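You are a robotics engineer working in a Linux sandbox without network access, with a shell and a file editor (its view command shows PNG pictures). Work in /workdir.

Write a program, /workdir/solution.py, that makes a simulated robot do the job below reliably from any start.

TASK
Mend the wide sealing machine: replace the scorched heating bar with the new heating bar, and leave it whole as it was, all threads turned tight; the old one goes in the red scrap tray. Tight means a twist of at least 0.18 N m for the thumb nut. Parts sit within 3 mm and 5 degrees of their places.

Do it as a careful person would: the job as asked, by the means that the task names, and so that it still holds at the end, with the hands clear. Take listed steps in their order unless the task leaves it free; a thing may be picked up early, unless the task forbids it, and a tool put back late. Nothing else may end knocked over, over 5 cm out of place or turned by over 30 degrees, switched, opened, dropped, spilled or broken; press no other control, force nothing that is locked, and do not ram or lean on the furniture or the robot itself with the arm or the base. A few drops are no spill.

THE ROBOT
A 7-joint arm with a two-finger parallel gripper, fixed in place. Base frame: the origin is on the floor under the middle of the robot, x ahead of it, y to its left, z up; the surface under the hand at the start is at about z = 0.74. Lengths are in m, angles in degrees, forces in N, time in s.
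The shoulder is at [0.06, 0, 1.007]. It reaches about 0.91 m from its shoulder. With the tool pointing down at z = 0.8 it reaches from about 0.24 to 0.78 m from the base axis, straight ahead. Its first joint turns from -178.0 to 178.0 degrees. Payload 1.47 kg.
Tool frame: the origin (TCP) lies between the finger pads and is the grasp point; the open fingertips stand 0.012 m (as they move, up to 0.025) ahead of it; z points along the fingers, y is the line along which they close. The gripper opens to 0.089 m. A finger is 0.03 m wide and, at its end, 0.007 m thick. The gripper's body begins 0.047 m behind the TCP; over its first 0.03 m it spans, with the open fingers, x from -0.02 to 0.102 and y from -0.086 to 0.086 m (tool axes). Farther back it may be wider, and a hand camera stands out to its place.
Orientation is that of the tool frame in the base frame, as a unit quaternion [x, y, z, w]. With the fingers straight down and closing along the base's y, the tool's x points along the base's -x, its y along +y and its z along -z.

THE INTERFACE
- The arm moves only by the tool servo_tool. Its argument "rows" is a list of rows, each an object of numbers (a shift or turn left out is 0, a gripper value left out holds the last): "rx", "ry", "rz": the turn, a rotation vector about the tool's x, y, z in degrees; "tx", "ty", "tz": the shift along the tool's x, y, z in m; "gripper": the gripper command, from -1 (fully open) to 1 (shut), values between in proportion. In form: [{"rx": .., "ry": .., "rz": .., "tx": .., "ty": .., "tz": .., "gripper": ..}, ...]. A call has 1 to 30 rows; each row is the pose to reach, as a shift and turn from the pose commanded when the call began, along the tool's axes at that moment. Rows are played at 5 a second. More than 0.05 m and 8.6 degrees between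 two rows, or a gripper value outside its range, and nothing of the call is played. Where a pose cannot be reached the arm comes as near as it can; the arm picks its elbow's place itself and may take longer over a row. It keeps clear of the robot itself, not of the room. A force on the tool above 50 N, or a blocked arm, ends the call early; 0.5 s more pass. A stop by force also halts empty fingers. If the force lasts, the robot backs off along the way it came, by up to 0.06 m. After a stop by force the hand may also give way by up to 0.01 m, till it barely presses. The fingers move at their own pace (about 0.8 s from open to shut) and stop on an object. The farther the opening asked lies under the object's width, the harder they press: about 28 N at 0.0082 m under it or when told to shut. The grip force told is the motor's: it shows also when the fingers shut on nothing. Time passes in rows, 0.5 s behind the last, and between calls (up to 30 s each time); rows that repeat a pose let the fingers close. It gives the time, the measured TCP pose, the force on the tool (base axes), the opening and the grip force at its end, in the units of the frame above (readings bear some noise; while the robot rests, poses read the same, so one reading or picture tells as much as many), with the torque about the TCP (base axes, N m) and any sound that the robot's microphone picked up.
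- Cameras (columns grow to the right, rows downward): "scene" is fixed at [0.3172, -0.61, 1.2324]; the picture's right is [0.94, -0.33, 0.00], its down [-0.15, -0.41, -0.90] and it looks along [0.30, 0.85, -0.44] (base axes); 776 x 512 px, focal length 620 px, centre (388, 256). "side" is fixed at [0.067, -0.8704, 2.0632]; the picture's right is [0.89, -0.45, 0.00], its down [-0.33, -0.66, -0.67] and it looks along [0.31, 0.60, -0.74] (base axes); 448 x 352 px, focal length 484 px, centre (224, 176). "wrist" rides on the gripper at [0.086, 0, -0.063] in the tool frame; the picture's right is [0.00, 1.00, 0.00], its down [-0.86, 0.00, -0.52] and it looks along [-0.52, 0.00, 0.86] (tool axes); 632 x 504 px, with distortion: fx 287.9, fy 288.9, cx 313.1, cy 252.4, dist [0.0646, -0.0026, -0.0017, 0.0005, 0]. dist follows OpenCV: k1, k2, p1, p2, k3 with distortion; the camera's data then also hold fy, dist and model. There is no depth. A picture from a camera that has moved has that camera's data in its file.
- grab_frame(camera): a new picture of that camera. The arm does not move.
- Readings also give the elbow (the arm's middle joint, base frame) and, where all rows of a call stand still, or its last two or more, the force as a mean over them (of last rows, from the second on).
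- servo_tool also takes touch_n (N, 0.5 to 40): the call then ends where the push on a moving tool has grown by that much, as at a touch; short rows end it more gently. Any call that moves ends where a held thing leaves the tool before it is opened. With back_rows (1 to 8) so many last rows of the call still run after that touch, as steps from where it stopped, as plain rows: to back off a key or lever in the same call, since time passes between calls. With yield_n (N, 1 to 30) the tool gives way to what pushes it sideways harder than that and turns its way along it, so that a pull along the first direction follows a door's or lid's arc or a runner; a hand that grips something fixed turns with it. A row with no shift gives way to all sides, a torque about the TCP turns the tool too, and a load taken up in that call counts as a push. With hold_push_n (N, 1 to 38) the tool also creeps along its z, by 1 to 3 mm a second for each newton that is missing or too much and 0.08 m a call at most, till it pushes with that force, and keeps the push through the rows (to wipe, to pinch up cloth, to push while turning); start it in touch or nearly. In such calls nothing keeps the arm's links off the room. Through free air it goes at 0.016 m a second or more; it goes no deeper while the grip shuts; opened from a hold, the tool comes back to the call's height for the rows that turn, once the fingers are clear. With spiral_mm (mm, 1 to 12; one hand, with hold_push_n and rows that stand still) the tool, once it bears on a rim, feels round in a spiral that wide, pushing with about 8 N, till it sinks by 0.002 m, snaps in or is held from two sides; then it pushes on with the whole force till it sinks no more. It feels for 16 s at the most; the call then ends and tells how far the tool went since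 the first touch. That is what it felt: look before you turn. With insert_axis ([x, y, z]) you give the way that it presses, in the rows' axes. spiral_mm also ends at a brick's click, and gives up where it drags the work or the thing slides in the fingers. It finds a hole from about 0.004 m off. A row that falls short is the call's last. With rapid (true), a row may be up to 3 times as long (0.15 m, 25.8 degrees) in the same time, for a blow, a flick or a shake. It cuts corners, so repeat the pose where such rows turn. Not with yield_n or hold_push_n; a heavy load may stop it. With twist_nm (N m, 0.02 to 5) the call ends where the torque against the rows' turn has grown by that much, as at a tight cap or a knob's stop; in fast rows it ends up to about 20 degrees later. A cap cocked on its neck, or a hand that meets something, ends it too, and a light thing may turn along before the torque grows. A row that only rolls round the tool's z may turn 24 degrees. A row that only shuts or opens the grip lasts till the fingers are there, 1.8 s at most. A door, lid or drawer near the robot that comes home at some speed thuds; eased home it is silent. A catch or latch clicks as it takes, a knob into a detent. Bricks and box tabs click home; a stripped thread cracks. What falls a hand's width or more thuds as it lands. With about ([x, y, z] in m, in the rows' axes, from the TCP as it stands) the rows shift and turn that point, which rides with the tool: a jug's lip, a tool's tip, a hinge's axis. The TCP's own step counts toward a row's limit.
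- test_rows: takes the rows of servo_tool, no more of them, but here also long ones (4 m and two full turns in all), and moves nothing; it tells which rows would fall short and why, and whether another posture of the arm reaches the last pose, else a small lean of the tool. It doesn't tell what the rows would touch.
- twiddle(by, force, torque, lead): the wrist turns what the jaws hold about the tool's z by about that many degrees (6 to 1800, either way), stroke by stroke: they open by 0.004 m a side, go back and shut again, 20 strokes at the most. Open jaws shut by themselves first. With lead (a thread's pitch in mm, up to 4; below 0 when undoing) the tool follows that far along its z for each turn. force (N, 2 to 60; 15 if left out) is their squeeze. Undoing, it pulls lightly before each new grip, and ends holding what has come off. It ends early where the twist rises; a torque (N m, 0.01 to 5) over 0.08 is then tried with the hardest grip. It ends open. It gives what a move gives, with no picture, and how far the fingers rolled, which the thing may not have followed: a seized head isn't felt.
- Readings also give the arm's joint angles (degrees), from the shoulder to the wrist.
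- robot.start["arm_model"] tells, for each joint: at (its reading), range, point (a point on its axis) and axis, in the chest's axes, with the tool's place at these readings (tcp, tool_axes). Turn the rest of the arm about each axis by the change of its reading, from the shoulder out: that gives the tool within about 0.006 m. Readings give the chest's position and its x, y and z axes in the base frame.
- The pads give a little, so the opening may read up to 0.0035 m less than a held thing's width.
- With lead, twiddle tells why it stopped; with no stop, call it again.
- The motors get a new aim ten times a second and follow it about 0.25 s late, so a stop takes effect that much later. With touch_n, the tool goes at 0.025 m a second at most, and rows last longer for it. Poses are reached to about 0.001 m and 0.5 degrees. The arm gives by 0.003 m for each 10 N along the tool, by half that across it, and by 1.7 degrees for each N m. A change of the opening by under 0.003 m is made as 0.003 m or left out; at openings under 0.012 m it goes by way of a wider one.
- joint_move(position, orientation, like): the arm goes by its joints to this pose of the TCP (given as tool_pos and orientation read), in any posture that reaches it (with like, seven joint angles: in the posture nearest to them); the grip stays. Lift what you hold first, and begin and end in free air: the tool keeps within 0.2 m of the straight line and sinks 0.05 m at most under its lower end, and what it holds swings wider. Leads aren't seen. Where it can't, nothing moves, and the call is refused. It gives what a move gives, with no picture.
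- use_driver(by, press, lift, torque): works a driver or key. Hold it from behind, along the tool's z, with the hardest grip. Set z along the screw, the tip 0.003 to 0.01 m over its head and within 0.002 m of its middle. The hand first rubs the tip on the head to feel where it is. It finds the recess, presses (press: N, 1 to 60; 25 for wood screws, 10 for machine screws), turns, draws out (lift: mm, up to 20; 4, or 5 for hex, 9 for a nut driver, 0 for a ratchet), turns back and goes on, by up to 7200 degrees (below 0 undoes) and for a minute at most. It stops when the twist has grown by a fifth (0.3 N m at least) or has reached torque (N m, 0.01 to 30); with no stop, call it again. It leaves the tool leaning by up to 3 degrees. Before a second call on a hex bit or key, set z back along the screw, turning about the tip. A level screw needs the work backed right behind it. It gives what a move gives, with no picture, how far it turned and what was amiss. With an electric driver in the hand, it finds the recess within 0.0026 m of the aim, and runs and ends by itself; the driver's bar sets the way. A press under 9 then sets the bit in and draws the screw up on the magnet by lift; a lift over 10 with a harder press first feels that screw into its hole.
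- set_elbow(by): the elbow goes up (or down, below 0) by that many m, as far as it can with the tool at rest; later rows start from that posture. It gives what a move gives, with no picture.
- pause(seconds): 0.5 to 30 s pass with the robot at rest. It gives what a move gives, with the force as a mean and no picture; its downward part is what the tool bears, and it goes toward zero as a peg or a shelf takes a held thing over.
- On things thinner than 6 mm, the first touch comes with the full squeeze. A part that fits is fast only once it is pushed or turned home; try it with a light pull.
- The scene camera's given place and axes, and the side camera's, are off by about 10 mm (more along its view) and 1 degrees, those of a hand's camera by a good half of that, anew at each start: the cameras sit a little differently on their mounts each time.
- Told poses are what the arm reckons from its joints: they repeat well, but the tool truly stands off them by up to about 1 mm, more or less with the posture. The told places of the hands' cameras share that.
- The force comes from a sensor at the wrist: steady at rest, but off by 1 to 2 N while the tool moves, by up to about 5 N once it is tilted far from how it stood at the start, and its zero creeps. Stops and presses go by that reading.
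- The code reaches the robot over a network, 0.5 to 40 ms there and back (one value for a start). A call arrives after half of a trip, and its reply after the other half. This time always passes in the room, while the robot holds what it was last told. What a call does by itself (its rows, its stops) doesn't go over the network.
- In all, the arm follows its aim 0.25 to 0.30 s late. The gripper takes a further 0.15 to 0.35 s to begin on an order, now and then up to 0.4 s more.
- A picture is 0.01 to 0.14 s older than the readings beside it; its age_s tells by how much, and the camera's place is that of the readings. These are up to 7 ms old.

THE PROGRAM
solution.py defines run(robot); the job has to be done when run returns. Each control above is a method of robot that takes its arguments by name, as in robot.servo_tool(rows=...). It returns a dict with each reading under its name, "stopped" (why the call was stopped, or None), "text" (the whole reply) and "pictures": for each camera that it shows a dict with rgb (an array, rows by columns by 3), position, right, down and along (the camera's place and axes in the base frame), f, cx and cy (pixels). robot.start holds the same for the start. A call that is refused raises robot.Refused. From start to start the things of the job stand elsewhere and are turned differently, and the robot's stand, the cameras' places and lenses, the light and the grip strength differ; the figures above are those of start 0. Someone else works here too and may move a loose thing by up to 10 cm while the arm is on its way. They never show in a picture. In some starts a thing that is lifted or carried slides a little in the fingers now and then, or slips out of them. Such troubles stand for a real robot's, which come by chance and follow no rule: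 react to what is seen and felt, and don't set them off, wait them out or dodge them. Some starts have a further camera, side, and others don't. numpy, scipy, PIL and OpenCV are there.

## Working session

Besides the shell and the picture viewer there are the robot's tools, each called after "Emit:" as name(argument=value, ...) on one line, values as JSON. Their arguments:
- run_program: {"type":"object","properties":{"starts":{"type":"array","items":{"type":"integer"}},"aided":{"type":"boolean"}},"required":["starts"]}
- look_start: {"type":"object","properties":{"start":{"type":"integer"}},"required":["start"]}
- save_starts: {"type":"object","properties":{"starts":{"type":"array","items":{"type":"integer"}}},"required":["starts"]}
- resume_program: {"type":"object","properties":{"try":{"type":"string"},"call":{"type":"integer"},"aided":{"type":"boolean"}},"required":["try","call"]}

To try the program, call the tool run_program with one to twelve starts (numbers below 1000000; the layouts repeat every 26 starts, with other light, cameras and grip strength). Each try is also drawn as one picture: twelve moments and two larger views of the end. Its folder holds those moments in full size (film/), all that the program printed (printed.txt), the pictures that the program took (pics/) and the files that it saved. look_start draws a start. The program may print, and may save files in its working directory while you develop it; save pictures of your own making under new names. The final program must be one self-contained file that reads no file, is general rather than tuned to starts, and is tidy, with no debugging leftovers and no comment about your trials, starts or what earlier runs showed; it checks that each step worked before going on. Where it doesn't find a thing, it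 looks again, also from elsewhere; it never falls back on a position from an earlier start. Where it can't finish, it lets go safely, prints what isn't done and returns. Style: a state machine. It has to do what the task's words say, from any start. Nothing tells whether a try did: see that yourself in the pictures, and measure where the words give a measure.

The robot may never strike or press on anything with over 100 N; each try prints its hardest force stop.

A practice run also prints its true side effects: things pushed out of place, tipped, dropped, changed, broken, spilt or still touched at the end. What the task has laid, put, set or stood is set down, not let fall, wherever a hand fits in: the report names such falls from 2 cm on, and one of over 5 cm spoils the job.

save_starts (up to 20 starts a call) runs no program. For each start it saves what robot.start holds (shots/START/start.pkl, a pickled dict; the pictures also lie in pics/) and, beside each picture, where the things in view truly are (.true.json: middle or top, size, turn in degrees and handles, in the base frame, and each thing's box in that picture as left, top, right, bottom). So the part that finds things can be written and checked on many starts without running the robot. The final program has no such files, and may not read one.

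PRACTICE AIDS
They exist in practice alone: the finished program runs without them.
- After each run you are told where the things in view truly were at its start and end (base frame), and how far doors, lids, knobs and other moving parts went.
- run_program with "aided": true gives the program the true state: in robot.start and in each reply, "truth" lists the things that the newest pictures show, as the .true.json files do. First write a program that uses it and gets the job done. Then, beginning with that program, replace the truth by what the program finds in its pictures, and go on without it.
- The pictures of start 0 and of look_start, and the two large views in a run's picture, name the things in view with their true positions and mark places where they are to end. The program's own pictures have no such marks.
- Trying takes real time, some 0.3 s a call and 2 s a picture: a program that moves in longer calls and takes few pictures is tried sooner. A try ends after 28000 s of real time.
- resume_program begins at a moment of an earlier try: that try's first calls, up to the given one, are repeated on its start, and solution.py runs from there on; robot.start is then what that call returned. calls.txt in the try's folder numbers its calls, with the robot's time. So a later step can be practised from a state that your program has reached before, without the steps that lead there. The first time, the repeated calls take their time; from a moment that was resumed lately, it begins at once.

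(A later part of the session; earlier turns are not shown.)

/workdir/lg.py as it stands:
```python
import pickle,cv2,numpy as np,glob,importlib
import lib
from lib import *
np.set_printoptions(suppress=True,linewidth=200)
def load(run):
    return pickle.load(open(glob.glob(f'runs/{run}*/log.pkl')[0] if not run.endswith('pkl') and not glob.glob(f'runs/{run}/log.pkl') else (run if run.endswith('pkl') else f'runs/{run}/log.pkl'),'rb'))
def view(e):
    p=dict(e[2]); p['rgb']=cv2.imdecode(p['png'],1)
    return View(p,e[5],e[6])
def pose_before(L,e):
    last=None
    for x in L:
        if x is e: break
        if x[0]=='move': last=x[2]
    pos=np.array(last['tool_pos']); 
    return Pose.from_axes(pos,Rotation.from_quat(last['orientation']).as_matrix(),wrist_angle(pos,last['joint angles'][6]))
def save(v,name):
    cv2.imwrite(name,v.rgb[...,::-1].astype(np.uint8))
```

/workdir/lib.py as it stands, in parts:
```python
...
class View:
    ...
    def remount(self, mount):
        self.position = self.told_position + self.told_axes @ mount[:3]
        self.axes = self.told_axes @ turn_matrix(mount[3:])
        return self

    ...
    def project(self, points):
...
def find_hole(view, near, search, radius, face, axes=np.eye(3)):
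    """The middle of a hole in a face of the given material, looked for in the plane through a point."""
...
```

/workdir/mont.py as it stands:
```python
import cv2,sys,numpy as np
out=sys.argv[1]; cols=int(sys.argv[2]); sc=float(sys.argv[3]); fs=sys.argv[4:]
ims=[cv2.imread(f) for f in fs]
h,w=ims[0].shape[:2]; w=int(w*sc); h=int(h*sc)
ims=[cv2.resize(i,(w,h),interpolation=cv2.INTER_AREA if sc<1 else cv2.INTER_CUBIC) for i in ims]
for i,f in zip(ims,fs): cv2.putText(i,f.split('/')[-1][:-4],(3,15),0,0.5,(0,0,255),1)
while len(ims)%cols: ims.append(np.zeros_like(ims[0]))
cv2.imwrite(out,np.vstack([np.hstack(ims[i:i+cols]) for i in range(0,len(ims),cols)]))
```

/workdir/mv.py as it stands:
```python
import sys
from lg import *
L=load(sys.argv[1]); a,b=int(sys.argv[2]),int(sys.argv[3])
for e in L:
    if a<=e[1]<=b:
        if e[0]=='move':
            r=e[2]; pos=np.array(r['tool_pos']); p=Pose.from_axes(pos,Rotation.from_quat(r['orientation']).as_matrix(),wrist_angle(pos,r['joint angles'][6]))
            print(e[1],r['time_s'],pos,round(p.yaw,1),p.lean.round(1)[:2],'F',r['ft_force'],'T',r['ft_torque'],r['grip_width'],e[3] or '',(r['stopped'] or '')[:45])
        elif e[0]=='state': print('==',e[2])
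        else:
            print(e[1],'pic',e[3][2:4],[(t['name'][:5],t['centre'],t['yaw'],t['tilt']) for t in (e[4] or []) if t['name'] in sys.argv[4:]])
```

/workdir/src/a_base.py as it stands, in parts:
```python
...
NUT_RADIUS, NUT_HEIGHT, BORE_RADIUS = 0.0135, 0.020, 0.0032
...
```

```bash
cd /workdir; cat runs/017_start9/printed.txt | head -60; cat runs/017_start9/states.txt; python3 mv.py 017_start9 385 465 'thumb nut'
```

```text
   !! 138 308.2 [0.4974, 0.1835, 0.8599] 0.0 stopped in row 4: the held thing left the tool; the commanded pose is  {'heard': 'thud'}
park_nut: the held thing has left the fingers
seat_new_bar: the heating bar doesn't show in the fingers
recover: the arm didn't get to [0.403 0.162 0.98 ] (None)
take_nut: a thumb nut has gone from its place
Thumb nut 1 is tight at 0.37 N m.
   !! 387 762.4 [0.5174, 0.1231, 0.8598] 0.0 stopped in row 5: the held thing left the tool; the commanded pose is  
start_nut: the held thing has left the fingers
take_nut: the thumb nut doesn't stand straight in the fingers
take_nut: the thumb nut doesn't stand straight in the fingers
   !! 455 873.5 [0.4667, 0.084, 0.8697] 0.0595  {'heard': 'thud'}
Thumb nut 2 is tight at 0.39 N m.
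Done: the old bar is in the scrap tray, the new one is in its place, and both nuts are tight.
real 1285 calls 571 sim 1119.5
find_machine@0 calibrate@3 survey@32 undo_nut@39 park_nut@80 find_nut@91 undo_nut@94 park_nut@134 recover@138 find_nut@140 move_nut@147 find_nut@163 turn_nut@166 find_nut@177 turn_nut@180 find_nut@191 take_bar@194 scrap_old_bar@204 take_bar@218 seat_new_bar@228 recover@246 recover@254 take_bar@256 seat_new_bar@266 lower_new_bar@291 take_nut@295 recover@299 find_nut@301 move_nut@303 park_nut@308 find_nut@319 take_nut@322 start_nut@327 tighten_nut@336 snug_nut@370 take_nut@378 start_nut@385 recover@387 find_nut@389 move_nut@397 park_nut@402 find_nut@413 take_nut@416 recover@421 find_nut@425 move_nut@427 park_nut@432 find_nut@443 take_nut@446 recover@451 find_nut@454 move_nut@462 find_nut@477 turn_nut@480 find_nut@491 turn_nut@494 find_nut@505 take_nut@508 start_nut@515 tighten_nut@524 snug_nut@556 inspect@566
385 pic ['held_bore', 'take_nut'] [('thumb', [0.476, 0.073, 0.75], -45.0, 0), ('thumb', [0.58, -0.038, 0.817], -138.0, 0)]
== start_nut
386 760.9 [0.4758 0.0737 0.8605] 270.0 [-0.2  0.1] F [-1.2, -0.7, -1.2] T [0.1, -0.17, 0.0] 0.0259  
387 762.4 [0.5174 0.1231 0.8598] 301.7 [0. 0.] F [-1.4, -0.9, -1.0] T [0.15, -0.21, -0.01] 0.0  stopped in row 5: the held thing left the too
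== recover
388 763.8 [0.5174 0.1234 0.91  ] 301.6 [0.1 0.1] F [-1.2, -1.1, -1.0] T [0.18, -0.18, 0.0] 0.0  
389 765.0 [0.5175 0.1234 0.9799] 301.6 [0.1 0.1] F [-1.2, -0.9, -1.1] T [0.15, -0.17, -0.01] 0.0  
== find_nut
390 766.6 [0.5539 0.0635 0.8691] 301.8 [-0.1 -0.1] F [-1.0, -0.9, -0.9] T [0.14, -0.16, 0.0] 0.0595  
391 pic ['examine', 'find_nut'] [('thumb', [0.502, 0.09, 0.752], -30.0, 44), ('thumb', [0.58, -0.038, 0.817], -138.0, 0)]
392 770.4 [0.5539 0.0638 1.02  ] 301.8 [0. 0.] F [-1.2, -0.6, -1.0] T [0.09, -0.17, -0.01] 0.0595  
393 772.0 [0.5171 0.153  1.0194] 270.0 [-0.  -0.2] F [-1.0, -0.7, -0.8] T [0.11, -0.15, -0.01] 0.0883  
394 pic ['look_over', 'search'] [('thumb', [0.502, 0.09, 0.752], -30.0, 44), ('thumb', [0.58, -0.038, 0.817], -138.0, 0)]
395 775.5 [0.5044 0.0171 0.9799] 270.0 [-0.1  0.1] F [-1.2, -0.7, -0.6] T [0.11, -0.18, -0.01] 0.0595  
396 776.9 [0.5045 0.0179 0.87  ] 270.0 [-0.1  0.1] F [-1.2, -0.6, -0.7] T [0.1, -0.18, -0.01] 0.0595  
397 pic ['examine', 'find_nut'] [('thumb', [0.502, 0.09, 0.752], -30.0, 44), ('thumb', [0.58, -0.038, 0.817], -138.0, 0)]
== move_nut
398 780.6 [0.5042 0.0178 0.9797] 270.0 [0.  0.2] F [-1.1, -0.5, -1.2] T [0.08, -0.17, 0.0] 0.0595  
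399 783.8 [0.5038 0.0889 0.9794] 180.0 [ 0.1 -0. ] F [-1.1, -0.6, -0.9] T [0.09, -0.15, -0.02] 0.0365  
400 785.6 [0.5038 0.0879 0.799 ] 180.1 [ 0.1 -0.1] F [-1.1, -0.6, -0.9] T [0.1, -0.17, -0.01] 0.0365  
401 788.0 [0.5045 0.0888 0.7693] 180.0 [ 0.1 -0. ] F [-1.0, -0.6, -1.0] T [0.1, -0.15, 0.0] 0.0365 {'touch_n': 6} 
402 789.4 [0.5045 0.0888 0.7693] 180.1 [ 0.1 -0. ] F [-1.1, -0.6, -0.9] T [0.1, -0.17, -0.01] 0.0293  
== park_nut
403 794.8 [0.5039 0.0881 0.8603] 180.1 [0. 0.] F [-1.0, -0.8, -1.0] T [0.12, -0.15, -0.01] 0.0293 {'touch_n': 8} 
404 795.7 [0.5039 0.088  0.8602] 180.0 [ 0.1 -0. ] F [-0.9, -0.6, -1.2] T [0.1, -0.14, -0.01] 0.0293  
405 799.0 [0.4702 0.1508 0.8606] 269.6 [0.2 0. ] F [-1.4, -1.0, -0.9] T [0.16, -0.21, -0.02] 0.0293  
406 pic ['park_nut', 'g'] [('thumb', [0.468, 0.149, 0.844], 60.0, 47), ('thumb', [0.58, -0.038, 0.817], -138.0, 0)]
407 800.0 [0.4703 0.1507 0.8606] 269.6 [0.2 0. ] F [-1.3, -0.8, -0.9] T [0.13, -0.2, -0.03] 0.0293  
408 801.0 [0.4702 0.1507 0.8605] 270.1 [ 0.2 -0. ] F [-1.3, -0.7, -1.2] T [0.12, -0.19, -0.02] 0.0293  
409 802.8 [0.4692 0.1499 0.7832] 270.1 [ 0.2 -0. ] F [-1.4, -0.7, -0.9] T [0.13, -0.2, 0.0] 0.0293  
410 804.5 [0.47   0.151  0.7694] 270.0 [ 0.2 -0. ] F [-0.7, -0.8, -0.2] T [0.12, -0.18, -0.01] 0.0293 {'touch_n': 3.5} stopped in row 6: the force on the tool chang
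411 805.5 [0.4697 0.1511 0.7694] 270.1 [ 0.2 -0. ] F [-1.4, -0.7, 0.1] T [0.13, -0.17, -0.02] 0.0293 {'touch_n': 3.5} stopped in row 2: the force on the tool chang
412 806.9 [0.4697 0.1511 0.7694] 270.1 [ 0.2 -0. ] F [-1.2, -1.1, -0.7] T [0.17, -0.19, -0.02] 0.0367  
413 808.1 [0.4698 0.1498 0.8089] 270.1 [0.1 0.1] F [-1.2, -0.7, -0.9] T [0.11, -0.18, -0.02] 0.0367  
== find_nut
414 809.3 [0.4702 0.1502 0.8699] 270.0 [0.2 0.1] F [-1.1, -0.6, -0.8] T [0.1, -0.16, -0.01] 0.0367  
415 810.5 [0.4698 0.0802 0.8696] 270.0 [0.1 0.1] F [-1.3, -0.6, -0.8] T [0.09, -0.19, -0.01] 0.06  
416 pic ['examine', 'find_nut'] [('thumb', [0.468, 0.149, 0.752], 59.0, 45), ('thumb', [0.58, -0.038, 0.817], -138.0, 0)]
== take_nut
417 814.3 [0.4705 0.1509 0.7988] 269.5 [0. 0.] F [-1.1, -0.9, -0.7] T [0.11, -0.17, -0.01] 0.0367  
418 pic ['take_nut', 'g'] [('thumb', [0.468, 0.149, 0.752], 59.0, 45), ('thumb', [0.58, -0.038, 0.817], -138.0, 0)]
419 816.7 [0.474  0.1538 0.7693] 269.6 [0.2 0. ] F [-1.3, -0.8, -0.9] T [0.12, -0.18, -0.01] 0.0367 {'touch_n': 6} 
420 818.1 [0.4739 0.1538 0.7692] 270.1 [ 0.2 -0. ] F [-1.2, -0.8, -0.8] T [0.13, -0.17, -0.01] 0.0295  
421 pic ['held_bore', 'take_nut'] [('thumb', [0.472, 0.149, 0.752], 57.0, 45), ('thumb', [0.58, -0.038, 0.817], -138.0, 0)]
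== recover
422 819.2 [0.474  0.1538 0.7691] 270.0 [ 0.2 -0. ] F [-1.5, -0.7, -0.2] T [0.09, -0.19, -0.01] 0.0295 {'touch_n': 5} stopped in row 2: the force on the tool chang
423 820.6 [0.474  0.1538 0.7691] 270.0 [ 0.2 -0. ] F [-1.2, -0.8, -0.6] T [0.12, -0.17, 0.0] 0.0372  
424 822.0 [0.4735 0.1536 0.8188] 270.0 [-0.2  0. ] F [-1.1, -0.7, -0.7] T [0.1, -0.18, -0.01] 0.0372  
425 823.8 [0.4745 0.1531 0.98  ] 270.0 [-0.2  0. ] F [-1.3, -0.9, -0.9] T [0.14, -0.18, -0.01] 0.0372  
== find_nut
426 825.4 [0.4736 0.083  0.8698] 270.0 [-0.2  0. ] F [-1.5, -0.7, -0.7] T [0.12, -0.22, 0.0] 0.06  
427 pic ['examine', 'find_nut'] [('thumb', [0.472, 0.149, 0.752], 57.0, 45), ('thumb', [0.58, -0.038, 0.817], -138.0, 0)]
== move_nut
428 829.0 [0.474  0.0838 0.9795] 270.0 [-0.2  0. ] F [-1.4, -0.7, -0.9] T [0.11, -0.21, -0.02] 0.06  
429 832.6 [0.4757 0.1504 0.9794] 164.9 [ 0.  -0.2] F [-1.5, -1.0, -0.5] T [0.15, -0.23, -0.01] 0.0372  
430 834.4 [0.4749 0.15   0.7991] 164.9 [ 0.  -0.3] F [-1.5, -0.8, -0.7] T [0.12, -0.21, -0.02] 0.0372  
431 836.8 [0.4756 0.1498 0.7692] 164.9 [ 0.  -0.2] F [-1.4, -0.8, -0.6] T [0.12, -0.21, -0.01] 0.0372 {'touch_n': 6} 
432 838.4 [0.4756 0.1498 0.7693] 164.9 [ 0.  -0.2] F [-1.2, -0.6, -0.1] T [0.08, -0.17, -0.01] 0.03  
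== park_nut
433 843.8 [0.4751 0.1507 0.8604] 164.9 [ 0.  -0.2] F [-1.4, -0.9, -1.1] T [0.14, -0.21, -0.01] 0.03 {'touch_n': 8} 
434 844.8 [0.4751 0.1506 0.8602] 164.9 [ 0.  -0.2] F [-1.3, -0.8, -0.9] T [0.13, -0.2, -0.01] 0.03  
435 848.4 [0.4703 0.1501 0.8603] 269.7 [0.2 0.2] F [-1.2, -0.7, -1.1] T [0.1, -0.19, -0.01] 0.03  
436 pic ['park_nut', 'g'] [('thumb', [0.472, 0.148, 0.843], 162.0, 44), ('thumb', [0.58, -0.038, 0.817], -138.0, 0)]
437 849.5 [0.4704 0.1502 0.8603] 269.7 [0.3 0.2] F [-1.1, -0.6, -1.2] T [0.1, -0.18, -0.01] 0.03  
438 850.5 [0.4705 0.1502 0.8602] 269.7 [-0.2 -0. ] F [-1.2, -0.4, -1.2] T [0.06, -0.17, -0.01] 0.03  
439 852.0 [0.4693 0.1498 0.7827] 269.7 [-0.2 -0. ] F [-1.3, -0.6, -0.9] T [0.09, -0.19, -0.01] 0.03  
440 853.8 [0.4702 0.1501 0.7692] 269.7 [-0.2 -0. ] F [-1.5, -0.6, -0.3] T [0.09, -0.19, 0.0] 0.03 {'touch_n': 3.5} stopped in row 6: the force on the tool chang
441 854.8 [0.4701 0.1501 0.7692] 269.7 [-0.2 -0. ] F [-1.5, -0.5, -0.1] T [0.09, -0.17, 0.01] 0.03 {'touch_n': 3.5} stopped in row 2: the force on the tool chang
442 856.2 [0.4701 0.1501 0.7692] 269.7 [-0.2 -0. ] F [-1.2, -0.7, -0.9] T [0.11, -0.18, 0.01] 0.0367  
443 857.6 [0.4698 0.1503 0.809 ] 269.7 [-0.2  0.1] F [-1.3, -0.7, -0.9] T [0.11, -0.19, 0.0] 0.0367  
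== find_nut
444 858.8 [0.4696 0.1498 0.8697] 269.7 [-0.2  0.1] F [-1.2, -0.5, -0.8] T [0.09, -0.19, -0.01] 0.0367  
445 860.0 [0.4699 0.08   0.8695] 269.7 [-0.2  0.1] F [-1.2, -0.7, -0.7] T [0.11, -0.18, 0.0] 0.0595  
446 pic ['examine', 'find_nut'] [('thumb', [0.471, 0.148, 0.752], 162.0, 45), ('thumb', [0.58, -0.038, 0.817], -138.0, 0)]
== take_nut
447 863.5 [0.4705 0.1501 0.7994] 270.1 [ 0.2 -0.2] F [-1.3, -0.8, -0.7] T [0.12, -0.21, -0.01] 0.0367  
448 pic ['take_nut', 'g'] [('thumb', [0.471, 0.148, 0.752], 162.0, 45), ('thumb', [0.58, -0.038, 0.817], -138.0, 0)]
449 866.0 [0.467  0.1535 0.7689] 270.1 [ 0.2 -0.2] F [-1.5, -0.8, -0.5] T [0.12, -0.22, -0.01] 0.0367 {'touch_n': 6} 
450 867.6 [0.4672 0.1535 0.7691] 270.1 [0.  0.3] F [-1.3, -0.6, -0.1] T [0.15, -0.19, -0.01] 0.03  
451 pic ['held_bore', 'take_nut'] [('thumb', [0.469, 0.147, 0.752], 162.0, 45), ('thumb', [0.58, -0.038, 0.817], -138.0, 0)]
== recover
452 868.7 [0.4671 0.1533 0.7691] 270.1 [0.  0.3] F [-1.7, -1.0, 0.1] T [0.11, -0.18, -0.01] 0.03 {'touch_n': 5} stopped in row 2: the force on the tool chang
453 870.1 [0.4671 0.1533 0.8192] 270.1 [0.  0.3] F [-1.3, -0.8, -0.9] T [0.12, -0.19, -0.01] 0.03  
454 871.9 [0.4666 0.1539 0.9797] 270.2 [ 0.1 -0.2] F [-1.4, -0.8, -1.2] T [0.12, -0.21, -0.01] 0.03  
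== find_nut
455 873.5 [0.4667 0.084  0.8697] 270.2 [-0.  -0.2] F [-1.3, -0.9, -0.7] T [0.15, -0.19, 0.0] 0.0595  
456 pic ['examine', 'find_nut'] [('thumb', [0.331, 0.23, 0.75], -88.0, 180), ('thumb', [0.58, -0.038, 0.817], -138.0, 0)]
457 877.3 [0.4668 0.0848 1.02  ] 270.2 [ 0.1 -0.2] F [-1.3, -0.6, -0.8] T [0.09, -0.18, 0.0] 0.0595  
458 878.7 [0.4668 0.1841 1.0191] 270.2 [ 0.1 -0.2] F [-1.6, -0.9, -0.5] T [0.15, -0.24, -0.01] 0.0883  
459 pic ['look_over', 'search'] [('thumb', [0.331, 0.23, 0.75], -88.0, 180), ('thumb', [0.58, -0.038, 0.817], -138.0, 0)]
460 882.2 [0.3306 0.1604 0.9794] 269.6 [ 0.2 -0.2] F [-1.3, -0.8, -1.0] T [0.12, -0.2, -0.01] 0.0595  
461 883.6 [0.3306 0.1603 0.87  ] 270.2 [0.  0.2] F [-1.1, -0.7, -0.5] T [0.11, -0.17, -0.01] 0.0595  
462 pic ['examine', 'find_nut'] [('thumb', [0.331, 0.23, 0.75], -88.0, 180), ('thumb', [0.58, -0.038, 0.817], -138.0, 0)]
== move_nut
463 887.5 [0.3308 0.161  1.0701] 270.2 [0.1 0.2] F [-1.2, -0.7, -0.9] T [0.11, -0.18, 0.0] 0.0595  
464 890.7 [0.4996 0.0801 1.0697] 179.7 [-0.1  0.2] F [-1.3, -1.0, -0.5] T [0.15, -0.19, -0.01] 0.0883  
465 pic ['look_over', 'turning_place'] [('thumb', [0.331, 0.23, 0.75], -88.0, 180), ('thumb', [0.58, -0.038, 0.817], -138.0, 0)]
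```

```bash
cd /workdir; cat mv.py sh.py rs.py tr.py lg.py
```

```text
import sys
from lg import *
L=load(sys.argv[1]); a,b=int(sys.argv[2]),int(sys.argv[3])
for e in L:
    if a<=e[1]<=b:
        if e[0]=='move':
            r=e[2]; pos=np.array(r['tool_pos']); p=Pose.from_axes(pos,Rotation.from_quat(r['orientation']).as_matrix(),wrist_angle(pos,r['joint angles'][6]))
            print(e[1],r['time_s'],pos,round(p.yaw,1),p.lean.round(1)[:2],'F',r['ft_force'],'T',r['ft_torque'],r['grip_width'],e[3] or '',(r['stopped'] or '')[:45])
        elif e[0]=='state': print('==',e[2])
        else:
            print(e[1],'pic',e[3][2:4],[(t['name'][:5],t['centre'],t['yaw'],t['tilt']) for t in (e[4] or []) if t['name'] in sys.argv[4:]])
import sys,os
from lg import *
ims=[]
for spec in sys.argv[3:]:
    run,ns=spec.split(':'); L=load(run); ns=[int(n) for n in ns.split(',')]
    for e in L:
        if e[0]=='pic' and e[1] in ns:
            f=f'v/k{run.split("start")[1]}_{e[1]}.png'; save(view(e),f); ims.append(f)
os.system(f'python3 mont.py v/m.png {sys.argv[1]} {sys.argv[2]} '+' '.join(ims))
# rs.py RUN CALL[:state] ... : builds a dev solution that restores the job's state at those moments
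import sys,pickle,base64,os
from lg import load
blobs={}
for spec in sys.argv[1:]:
    run,n,*name=spec.split(':'); L=load(run)
    e=[e for e in L if e[0]=='state' and e[1]==int(n) and (not name or e[2]==name[0])][-1]
    r=e[3]['arm']['reply']; key=(round(float(r['time_s']),1),tuple(round(float(x),3) for x in r['tool_pos']))
    blobs[key]=base64.b64encode(pickle.dumps((e[1],e[2],e[3]))).decode(); print(run,e[1],e[2],key)
open('/tmp/rs_extra.py','w').write(f'''
_BLOBS={blobs!r}
_HOOK=lambda job,spy:None
def _dev(job,spy):
    r=spy.start
    key=min(_BLOBS,key=lambda k:abs(k[0]-r.get('time_s',k[0]))*0.01+np.linalg.norm(np.array(k[1])-r.get('tool_pos',k[1])))
    _first(job,_restore(job,spy,_BLOBS[key])); _HOOK(job,spy)
    job.run()
''')
os.system('./mk.sh /tmp/rs_extra.py '+os.environ.get('EXTRA',''))
import sys
from lg import *
name=sys.argv[1]
for run in sys.argv[2:]:
    L=load(run); last=None; st=''
    for e in L:
        if e[0]=='state': st=e[2]
        if e[0]=='pic':
            t=sorted([(tuple(t['centre']),t['yaw'],t['tilt']) for t in e[4] or [] if t['name']==name])
            if t and (last is None or len(t)!=len(last) or any(np.linalg.norm(np.array(a[0])-b[0])>0.0025 or abs(wrap(a[1]-b[1]))>2 for a,b in zip(t,last))):
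                print(run,e[1],st,t); last=t
import pickle,cv2,numpy as np,glob,importlib
import lib
from lib import *
np.set_printoptions(suppress=True,linewidth=200)
def load(run):
    return pickle.load(open(glob.glob(f'runs/{run}*/log.pkl')[0] if not run.endswith('pkl') and not glob.glob(f'runs/{run}/log.pkl') else (run if run.endswith('pkl') else f'runs/{run}/log.pkl'),'rb'))
def view(e):
    p=dict(e[2]); p['rgb']=cv2.imdecode(p['png'],1)
    return View(p,e[5],e[6])
def pose_before(L,e):
    last=None
    for x in L:
        if x is e: break
        if x[0]=='move': last=x[2]
    pos=np.array(last['tool_pos']); 
    return Pose.from_axes(pos,Rotation.from_quat(last['orientation']).as_matrix(),wrist_angle(pos,last['joint angles'][6]))
def save(v,name):
    cv2.imwrite(name,v.rgb[...,::-1].astype(np.uint8))
```

```bash
cd /workdir; python3 sh.py 3 1.0 017_start9:391,397,416,418,421,427
```

```text
(no output)
```

View /workdir/v/m.png

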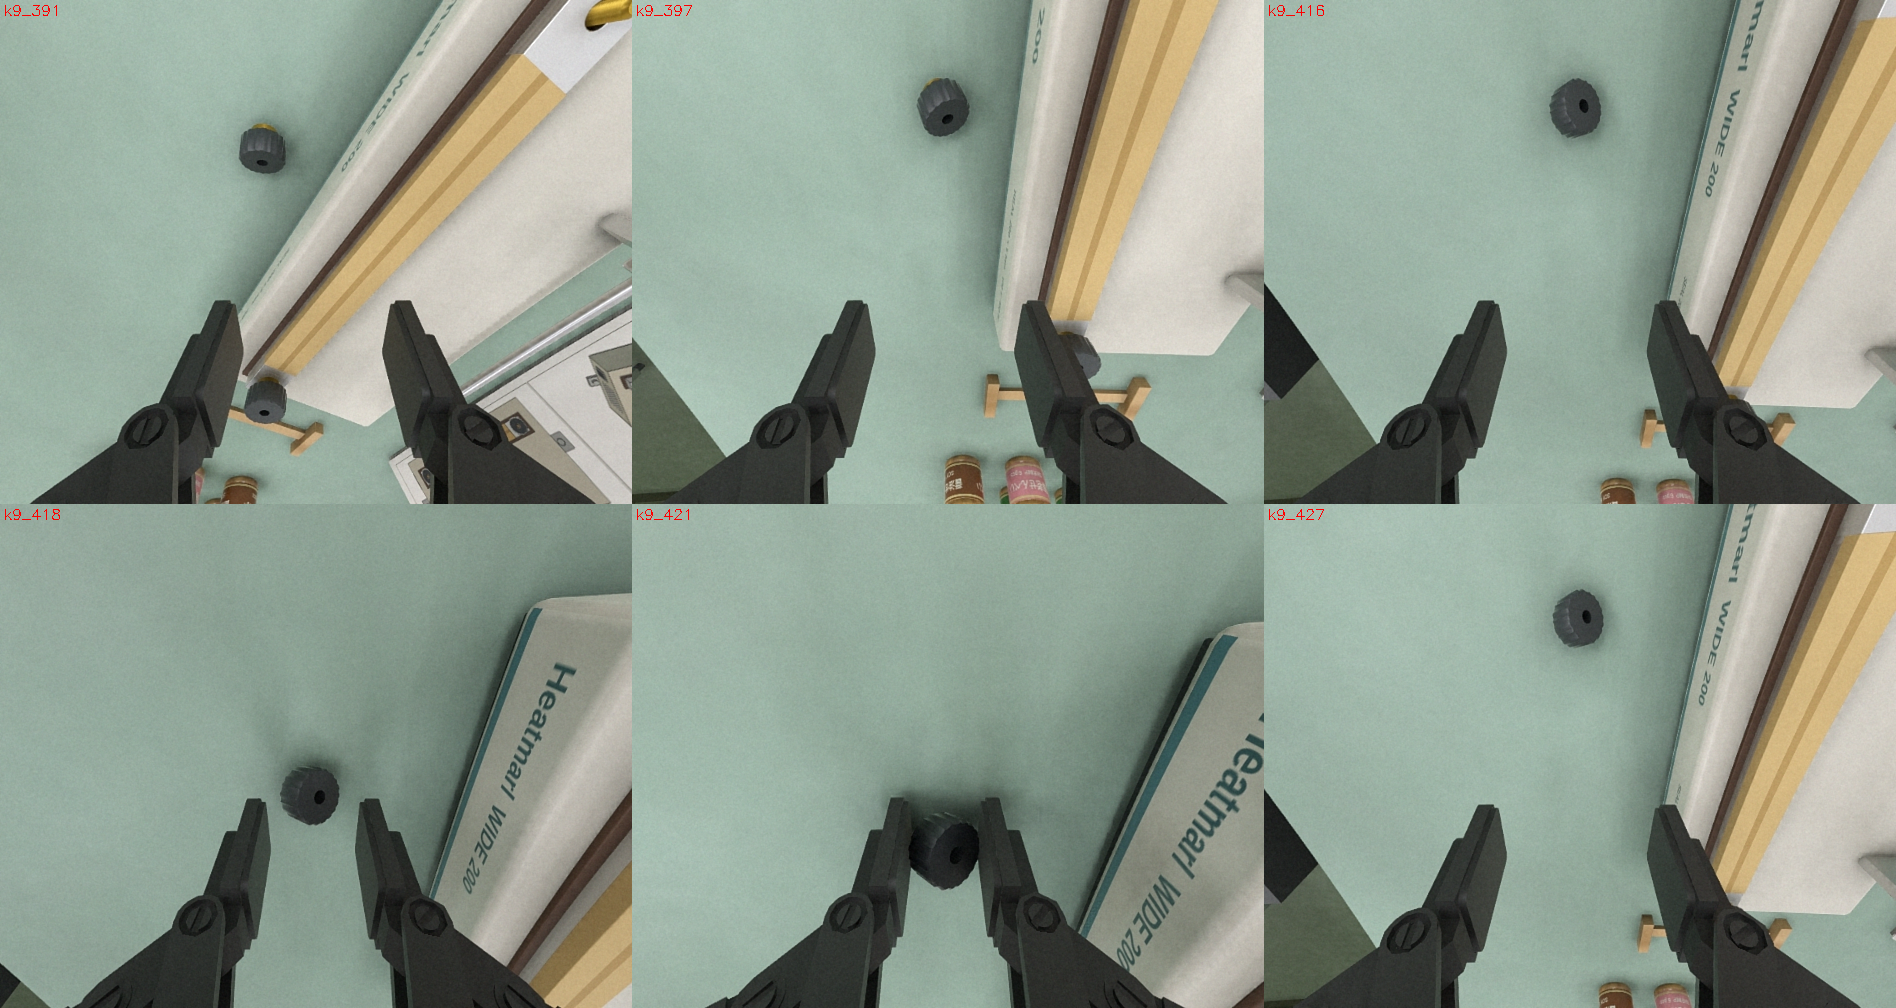

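```bash
cd /workdir; python3 mv.py 017_start9 266 295; echo; python3 mv.py 017_start12 0 36 | cut -c1-120; cat runs/017_start12/printed.txt
```

```text
266 538.4 [0.4118 0.1102 0.802 ] 284.4 [0.1 0.2] F [-1.2, -0.7, -2.0] T [0.17, -0.17, 0.0] 0.024 {'touch_n': 10} 
== seat_new_bar
267 pic ['held_bar', 'carry_bar'] []
268 540.2 [0.4128 0.1101 0.8576] 284.4 [0.1 0.4] F [-1.2, -0.9, -2.4] T [0.2, -0.16, -0.01] 0.024  
269 541.6 [0.4755 0.1139 0.8573] 270.2 [0.2 0.3] F [-1.1, -0.7, -2.0] T [0.17, -0.17, 0.0] 0.024  
270 543.4 [0.5801 0.1146 0.8575] 269.8 [-0.   0.5] F [-1.0, -0.9, -2.3] T [0.18, -0.15, -0.02] 0.024  
271 pic ['held_bar', 'seat_new_bar'] []
272 544.5 [0.5769 0.1177 0.8526] 271.5 [0.  0.5] F [-1.4, -0.8, -2.3] T [0.17, -0.22, -0.01] 0.024  
273 545.5 [0.5797 0.114  0.8488] 270.3 [0.  0.6] F [-1.4, -0.7, -2.3] T [0.17, -0.21, -0.01] 0.024  
274 pic ['held_bar', 'line_up'] []
275 546.7 [0.5759 0.1173 0.8524] 271.3 [0.1 0.2] F [-1.1, -0.7, -2.6] T [0.17, -0.15, 0.0] 0.024  
276 547.7 [0.5787 0.1143 0.8487] 269.7 [0.2 0.5] F [-1.1, -1.0, -2.5] T [0.21, -0.16, -0.01] 0.024  
277 pic ['held_bar', 'line_up'] []
278 548.8 [0.5766 0.1171 0.8526] 271.6 [0.1 0.6] F [-0.9, -1.1, -2.4] T [0.22, -0.13, 0.0] 0.024  
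279 549.8 [0.5799 0.1143 0.8483] 270.2 [0.1 0.7] F [-1.1, -1.0, -2.3] T [0.21, -0.15, -0.01] 0.024  
280 pic ['held_bar', 'line_up'] []
281 551.0 [0.5766 0.1179 0.8533] 271.6 [0.1 0.6] F [-1.4, -0.9, -2.1] T [0.21, -0.19, -0.01] 0.024  
282 552.0 [0.5802 0.1144 0.8488] 270.0 [0.1 0.7] F [-1.5, -1.0, -2.3] T [0.21, -0.21, 0.0] 0.024  
283 pic ['held_bar', 'line_up'] []
284 553.1 [0.5759 0.1173 0.8523] 271.0 [0.2 0.4] F [-1.0, -0.7, -2.5] T [0.17, -0.15, -0.01] 0.024  
285 554.1 [0.5796 0.1151 0.8488] 270.0 [-0.2  0.3] F [-1.3, -0.6, -2.3] T [0.15, -0.18, -0.01] 0.024  
286 pic ['held_bar', 'line_up'] []
287 555.3 [0.576  0.1168 0.8527] 271.5 [-0.2  0.4] F [-1.0, -0.9, -2.4] T [0.2, -0.15, -0.01] 0.024  
288 556.3 [0.5795 0.1139 0.8492] 270.0 [0.2 0.7] F [-1.5, -0.5, -2.3] T [0.12, -0.22, -0.01] 0.024  
289 pic ['held_bar', 'line_up'] []
290 558.6 [0.5793 0.1136 0.8402] 270.0 [0.2 0.7] F [-1.0, -0.9, -2.4] T [0.19, -0.16, -0.01] 0.024 {'touch_n': 10} 
291 pic ['held_bar', 'seat_new_bar'] []
== lower_new_bar
292 560.8 [0.58   0.1137 0.821 ] 269.8 [0.3 0.3] F [-1.4, -0.7, 2.0] T [0.05, -0.1, -0.01] 0.024 {'touch_n': 6} 
293 563.0 [0.58   0.1137 0.8209] 269.8 [0.2 0.3] F [-0.9, -0.7, -0.9] T [0.11, -0.13, 0.0] 0.0336  
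294 564.4 [0.5794 0.1139 0.8688] 269.8 [0.3 0.3] F [-1.3, -1.2, -0.7] T [0.18, -0.19, -0.01] 0.0336  
295 pic ['lower_new_bar', 'g'] []
== take_nut

== find_machine
1 1.0 [ 0.3915 -0.2221  1.0999] 0.1 [0. 0.] F [-0.1, 0.2, -0.2] T [-0.04, -0.01, -0.01] 0.0888  
2 4.2 [0.5498 0.0508 1.0993] 90.0 [ 0.1 -0.2] F [-0.1, 0.1, 0.1] T [-0.01, -0.02, 0.01] 0.0888  
3 pic ['look_over', 'find_machine'] []
== calibrate
4 5.8 [ 0.531  -0.0088  0.9967] 90.3 [0.1 0.1] F [0.0, 0.3, -0.1] T [-0.04, 0.0, 0.0] 0.06  
5 pic ['calibrate', 'g'] []
6 6.9 [ 0.5279 -0.0063  0.9761] 90.4 [0.1 0.2] F [0.1, 0.0, -0.1] T [0.0, 0.01, 0.0] 0.06  
7 8.3 [ 0.5278 -0.0064  0.8681] 90.4 [0.1 0.2] F [0.3, -0.1, 0.1] T [0.03, 0.05, 0.0] 0.06  
8 pic ['calibrate', 'g'] []
9 9.8 [ 0.5277 -0.0071  0.9704] 90.4 [-0.1 -0.1] F [0.1, -0.2, 0.0] T [0.04, 0.02, -0.01] 0.06  
10 11.3 [ 0.5265 -0.091   0.9697] 90.7 [ -0.1 -20.2] F [-0.1, 0.2, -0.1] T [-0.01, -0.01, 0.0] 0.06  
11 12.3 [ 0.5257 -0.09    0.9664] 90.7 [ -0.  -20.1] F [0.1, 0.1, 0.1] T [-0.01, 0.02, 0.01] 0.06  
12 pic ['calibrate', 'g'] []
13 13.7 [ 0.526  -0.0907  1.0288] 90.7 [ -0.2 -20.1] F [0.2, 0.1, -0.3] T [0.01, 0.02, 0.01] 0.06  
14 15.6 [0.5255 0.0895 1.0291] 90.2 [-0.1 20.1] F [-0.1, 0.1, -0.1] T [-0.03, -0.01, -0.01] 0.06  
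15 pic ['calibrate', 'g'] []
16 19.4 [0.5257 0.0699 1.009 ] 179.8 [-0.1 -0.2] F [0.2, 0.0, 0.0] T [0.0, 0.04, 0.0] 0.06  
17 pic ['calibrate', 'g'] []
18 20.5 [0.5255 0.0701 1.03  ] 179.8 [-0.1 -0.2] F [-0.1, 0.2, -0.1] T [-0.02, -0.01, 0.0] 0.06  
19 21.7 [0.4804 0.0705 1.0295] 179.8 [ 0.1 14.8] F [0.1, 0.1, 0.0] T [-0.02, 0.0, 0.0] 0.06  
20 pic ['calibrate', 'g'] []
21 25.0 [0.5257 0.0297 1.0296] 269.9 [ 0.1 20. ] F [0.0, 0.0, -0.1] T [0.0, -0.01, 0.0] 0.06  
22 pic ['calibrate', 'g'] []
23 27.1 [0.5268 0.1905 0.9929] 269.7 [  0.2 -20.2] F [0.0, 0.0, 0.3] T [0.02, 0.01, 0.0] 0.06  
24 28.1 [0.5267 0.1902 0.9899] 269.6 [  0.2 -20.1] F [0.0, 0.0, -0.2] T [-0.01, 0.0, 0.0] 0.06  
25 pic ['calibrate', 'g'] []
26 29.2 [0.5269 0.1903 0.9938] 269.5 [  0.2 -20.1] F [-0.1, 0.0, -0.1] T [0.0, 0.0, 0.0] 0.06  
27 30.6 [0.5261 0.1045 0.9926] 269.7 [-0.2  0.1] F [0.4, -0.1, -0.1] T [0.02, 0.06, 0.0] 0.06  
28 32.0 [0.5262 0.105  0.8848] 269.8 [-0.2  0.1] F [0.2, 0.0, -0.1] T [0.01, 0.03, 0.0] 0.06  
29 pic ['calibrate', 'g'] []
30 33.7 [0.5258 0.1045 1.0103] 269.7 [-0.1  0.1] F [-0.1, -0.1, -0.1] T [0.02, -0.02, 0.0] 0.06  
31 34.7 [0.5258 0.1046 1.01  ] 269.8 [-0.2  0.1] F [-0.1, -0.1, 0.0] T [0.02, -0.02, 0.0] 0.06  
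32 pic ['calibrate', 'g'] []
== recover
33 36.4 [0.5257 0.1048 1.06  ] 269.8 [-0.2  0.1] F [0.2, 0.0, -0.3] T [0.0, 0.02, 0.0] 0.06  
34 37.6 [0.5256 0.1051 0.9924] 269.7 [0.1 0.1] F [0.1, 0.0, 0.2] T [0.0, 0.01, 0.0] 0.06  
== find_machine
35 39.0 [0.5254 0.1054 1.1003] 269.7 [0.2 0.1] F [0.0, 0.3, -0.4] T [-0.04, 0.0, -0.01] 0.06  
36 40.0 [0.5491 0.1091 1.0992] 269.7 [0.2 0.1] F [0.0, 0.1, 0.2] T [-0.01, 0.0, 0.0] 0.0888  
calibrate: the pictures of the thumb nuts don't agree
Thumb nut 1 is tight at 0.46 N m.
Thumb nut 2 is tight at 0.32 N m.
Done: the old bar is in the scrap tray, the new one is in its place, and both nuts are tight.
real 832 calls 356 sim 718.8
```

```bash
cd /workdir; cat > op.py <<'E'
import sys,glob
from lg import *
from collections import defaultdict
for run in sorted(glob.glob('runs/01[57]_*')):
    L=load(run.split('/')[1]); st=''; d=defaultdict(list); ff=defaultdict(list)
    for e in L:
        if e[0]=='state': st=e[2]
        if e[0]=='move':
            r=e[2]
            if r['finger_force']>8 and r['grip_width']>0.008: d[st].append(r['grip_width']); ff['c'].append(r['finger_force'])
            elif r['grip_width']>0.008: ff['o'].append(r['finger_force'])
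    print(run[5:],' '.join(f'{k[:9]} {min(v)*1000:.1f}-{max(v)*1000:.1f}' for k,v in d.items() if k in('undo_nut','start_nut','snug_nut','scrap_old_bar','seat_new_bar','turn_nut')),'| F',min(ff['c']),max(ff['c']),max(ff['o']))
E
python3 op.py
```

```text
015_start0 undo_nut 25.8-26.9 scrap_old 24.1-24.1 seat_new_ 24.1-24.1 start_nut 25.8-26.5 snug_nut 25.8-26.9 | F 27.1 28.7 0.2
015_start4 undo_nut 25.9-26.9 scrap_old 24.0-24.0 seat_new_ 24.0-24.0 start_nut 26.2-26.9 snug_nut 25.9-26.9 | F 15.2 28.7 0.2
015_start5 undo_nut 26.0-26.8 scrap_old 24.0-24.0 seat_new_ 24.0-24.0 start_nut 26.4-26.8 snug_nut 26.0-26.4 | F 26.9 28.7 0.2
015_start6 undo_nut 25.8-26.9 scrap_old 24.1-24.1 seat_new_ 24.1-24.1 start_nut 25.8-26.9 snug_nut 25.8-26.9 | F 17.6 28.8 0.2
017_start10 undo_nut 26.5-26.9 scrap_old 24.1-24.1 seat_new_ 24.1-24.1 start_nut 26.9-26.9 snug_nut 25.8-26.9 | F 27.2 28.7 0.2
017_start11 undo_nut 26.4-26.8 scrap_old 24.0-24.0 seat_new_ 24.0-24.0 start_nut 26.8-26.8 snug_nut 26.4-26.8 | F 27.0 28.5 0.2
017_start12 undo_nut 26.4-26.8 scrap_old 24.0-24.0 seat_new_ 24.0-24.0 start_nut 26.8-26.8 snug_nut 26.0-26.8 | F 27.0 28.8 0.2
017_start13 undo_nut 26.0-26.7 scrap_old 23.9-23.9 seat_new_ 23.9-23.9 start_nut 26.7-26.7 snug_nut 26.4-26.4 | F 27.3 28.8 0.2
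017_start14 undo_nut 26.4-26.8 scrap_old 24.0-24.0 seat_new_ 24.0-24.0 start_nut 26.8-26.8 snug_nut 26.0-26.4 | F 27.0 28.9 0.2
017_start15 undo_nut 26.0-26.8 scrap_old 24.1-24.1 seat_new_ 24.1-24.1 start_nut 26.8-26.8 snug_nut 26.0-26.4 | F 26.9 28.7 0.2
017_start16 undo_nut 25.9-26.6 scrap_old 24.1-24.1 seat_new_ 24.1-24.1 start_nut 26.3-26.3 snug_nut 25.9-26.6 | F 26.9 28.9 0.2
017_start17 undo_nut 26.0-26.9 scrap_old 24.1-24.1 seat_new_ 24.1-24.1 start_nut 26.9-26.9 snug_nut 26.0-26.3 | F 27.2 28.6 0.2
017_start18 undo_nut 26.0-26.8 scrap_old 24.0-24.0 seat_new_ 24.0-24.0 start_nut 26.8-26.8 snug_nut 26.0-26.4 | F 27.2 28.8 0.2
017_start7 undo_nut 26.1-26.7 scrap_old 24.1-24.1 seat_new_ 24.1-24.1 start_nut 26.7-26.7 snug_nut 26.1-26.7 | F 27.0 28.8 0.2
017_start8 undo_nut 26.0-26.7 scrap_old 23.9-23.9 seat_new_ 23.9-23.9 start_nut 26.7-26.7 snug_nut 26.0-26.4 | F 27.0 28.9 0.2
017_start9 undo_nut 25.9-26.9 turn_nut 25.9-26.9 scrap_old 24.0-24.0 seat_new_ 24.0-36.5 start_nut 25.9-26.9 snug_nut 25.9-26.9 | F 20.5 28.6 0.2
```

```bash
cd /workdir; cat > cal1.py <<'E'
import sys
from lg import *
L=load(sys.argv[1]); a,b=int(sys.argv[2]),int(sys.argv[3])
P=[e for e in L if e[0]=='pic' and a<=e[1]<=b]
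last=[e for e in L if e[0]=='pic'][-1]; mount,tops=last[5],last[7]
print('final mount',mount.round(4),'tops',tops.round(4).tolist())
ims=[]
for e in P:
    v=view(e); 
    if e[7] is None: continue
    out=[]
    for k in range(2):
        v.remount(e[5]); h=find_hole(v,e[7][k],0.02,BORE_RADIUS,'nut'); px=None if h is None else v.project(h)
        g=v.project(e[7][k])
        v.remount(mount); t=v.project(tops[k]); h2=find_hole(v,tops[k],0.004,BORE_RADIUS,'nut')
        out.append((None if px is None else (px-t).round(1).tolist(),(g-t).round(1).tolist(),None if h2 is None else (v.project(h2)-t).round(1).tolist(),t.round().tolist()))
    print(e[1],e[5].round(4),e[7][:,2].round(4),out)
E
python3 cal1.py 017_start12 0 33; python3 sh.py 4 0.7 017_start12:3,5,8,12,15,17,20,22
```

```text
final mount [-0.0031  0.0027 -0.0029 -0.3023  0.1507  0.7586] tops [[0.5298, -0.087, 0.8269], [0.5302, 0.149, 0.8269]]
5 [0. 0. 0. 0. 0. 0.] [0.827 0.827] [([-0.2, 0.1], [-4.3, 13.7], [-0.2, 0.1], [317.0, 83.0]), ([-0.2, -0.2], [-2.9, -3.6], [-0.2, -0.2], [316.0, 327.0])]
8 [ 0.      0.0007 -0.0012 -0.0793  0.0009  0.0004] [0.8232 0.8232] [([-0.6, -0.5], [-3.9, -1.7], [-0.6, -0.5], [317.0, 87.0]), ([1.4, -14.3], [-1.9, -0.8], None, [315.0, 455.0])]
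12 [ 0.      0.0017 -0.0028 -0.2338  0.5012  0.2738] [0.8166 0.8166] [([-0.2, 0.1], [-0.6, -7.8], [-0.2, 0.1], [310.0, 145.0]), ([2.3, -7.1], [0.5, -6.3], None, [310.0, 312.0])]
15 [ 0.0003  0.03   -0.0113 -0.2487  0.1265  0.6287] [0.8388 0.8385] [([-0.1, -0.2], [0.3, -6.6], [-0.2, -0.2], [310.0, 55.0]), ([-0.2, -0.1], [1.3, -5.7], [-0.2, -0.1], [312.0, 305.0])]
17 [ 0.0006  0.0548 -0.0062  1.4631 -0.0238  1.1598] [0.84   0.8398] [(None, [-50.0, -40.7], [0.3, 0.2], [499.0, 179.0]), (None, [-53.7, -41.3], [0.1, 0.5], [226.0, 183.0])]
20 [ 0.0006  0.0548 -0.0062  1.4631 -0.0238  1.1597] [0.84   0.8398] [(None, [-43.7, -39.6], [-0.2, -0.0], [480.0, 179.0]), (None, [-49.2, -40.0], [-0.1, 0.1], [234.0, 184.0])]
22 [ 0.0006  0.0548 -0.0062  1.4631 -0.0238  1.1597] [0.84   0.8398] [(None, [-7.1, -69.0], [-0.0, -0.1], [319.0, 353.0]), (None, [-9.4, -99.7], [-0.1, -0.3], [318.0, 126.0])]
25 [ 0.0006  0.0548 -0.0062  1.4631 -0.0238  1.1597] [0.84   0.8398] [(None, [-5.2, -35.6], [-0.1, 0.1], [318.0, 309.0]), (None, [-10.7, -102.4], [0.0, -0.0], [319.0, 174.0])]
29 [ 0.0006  0.0548 -0.0062  1.4631 -0.0238  1.1597] [0.84   0.8398] [(None, [-8.9, -70.2], [-0.2, 0.2], [323.0, 456.0]), (None, [-20.5, -250.2], [-0.2, -0.2], [327.0, 186.0])]
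32 [ 0.0006  0.0548 -0.0062  1.4631 -0.0238  1.1598] [0.84   0.8398] [(None, [-6.2, -53.2], [-0.1, 0.1], [320.0, 339.0]), (None, [-11.0, -120.9], [-0.1, -0.0], [320.0, 135.0])]
```

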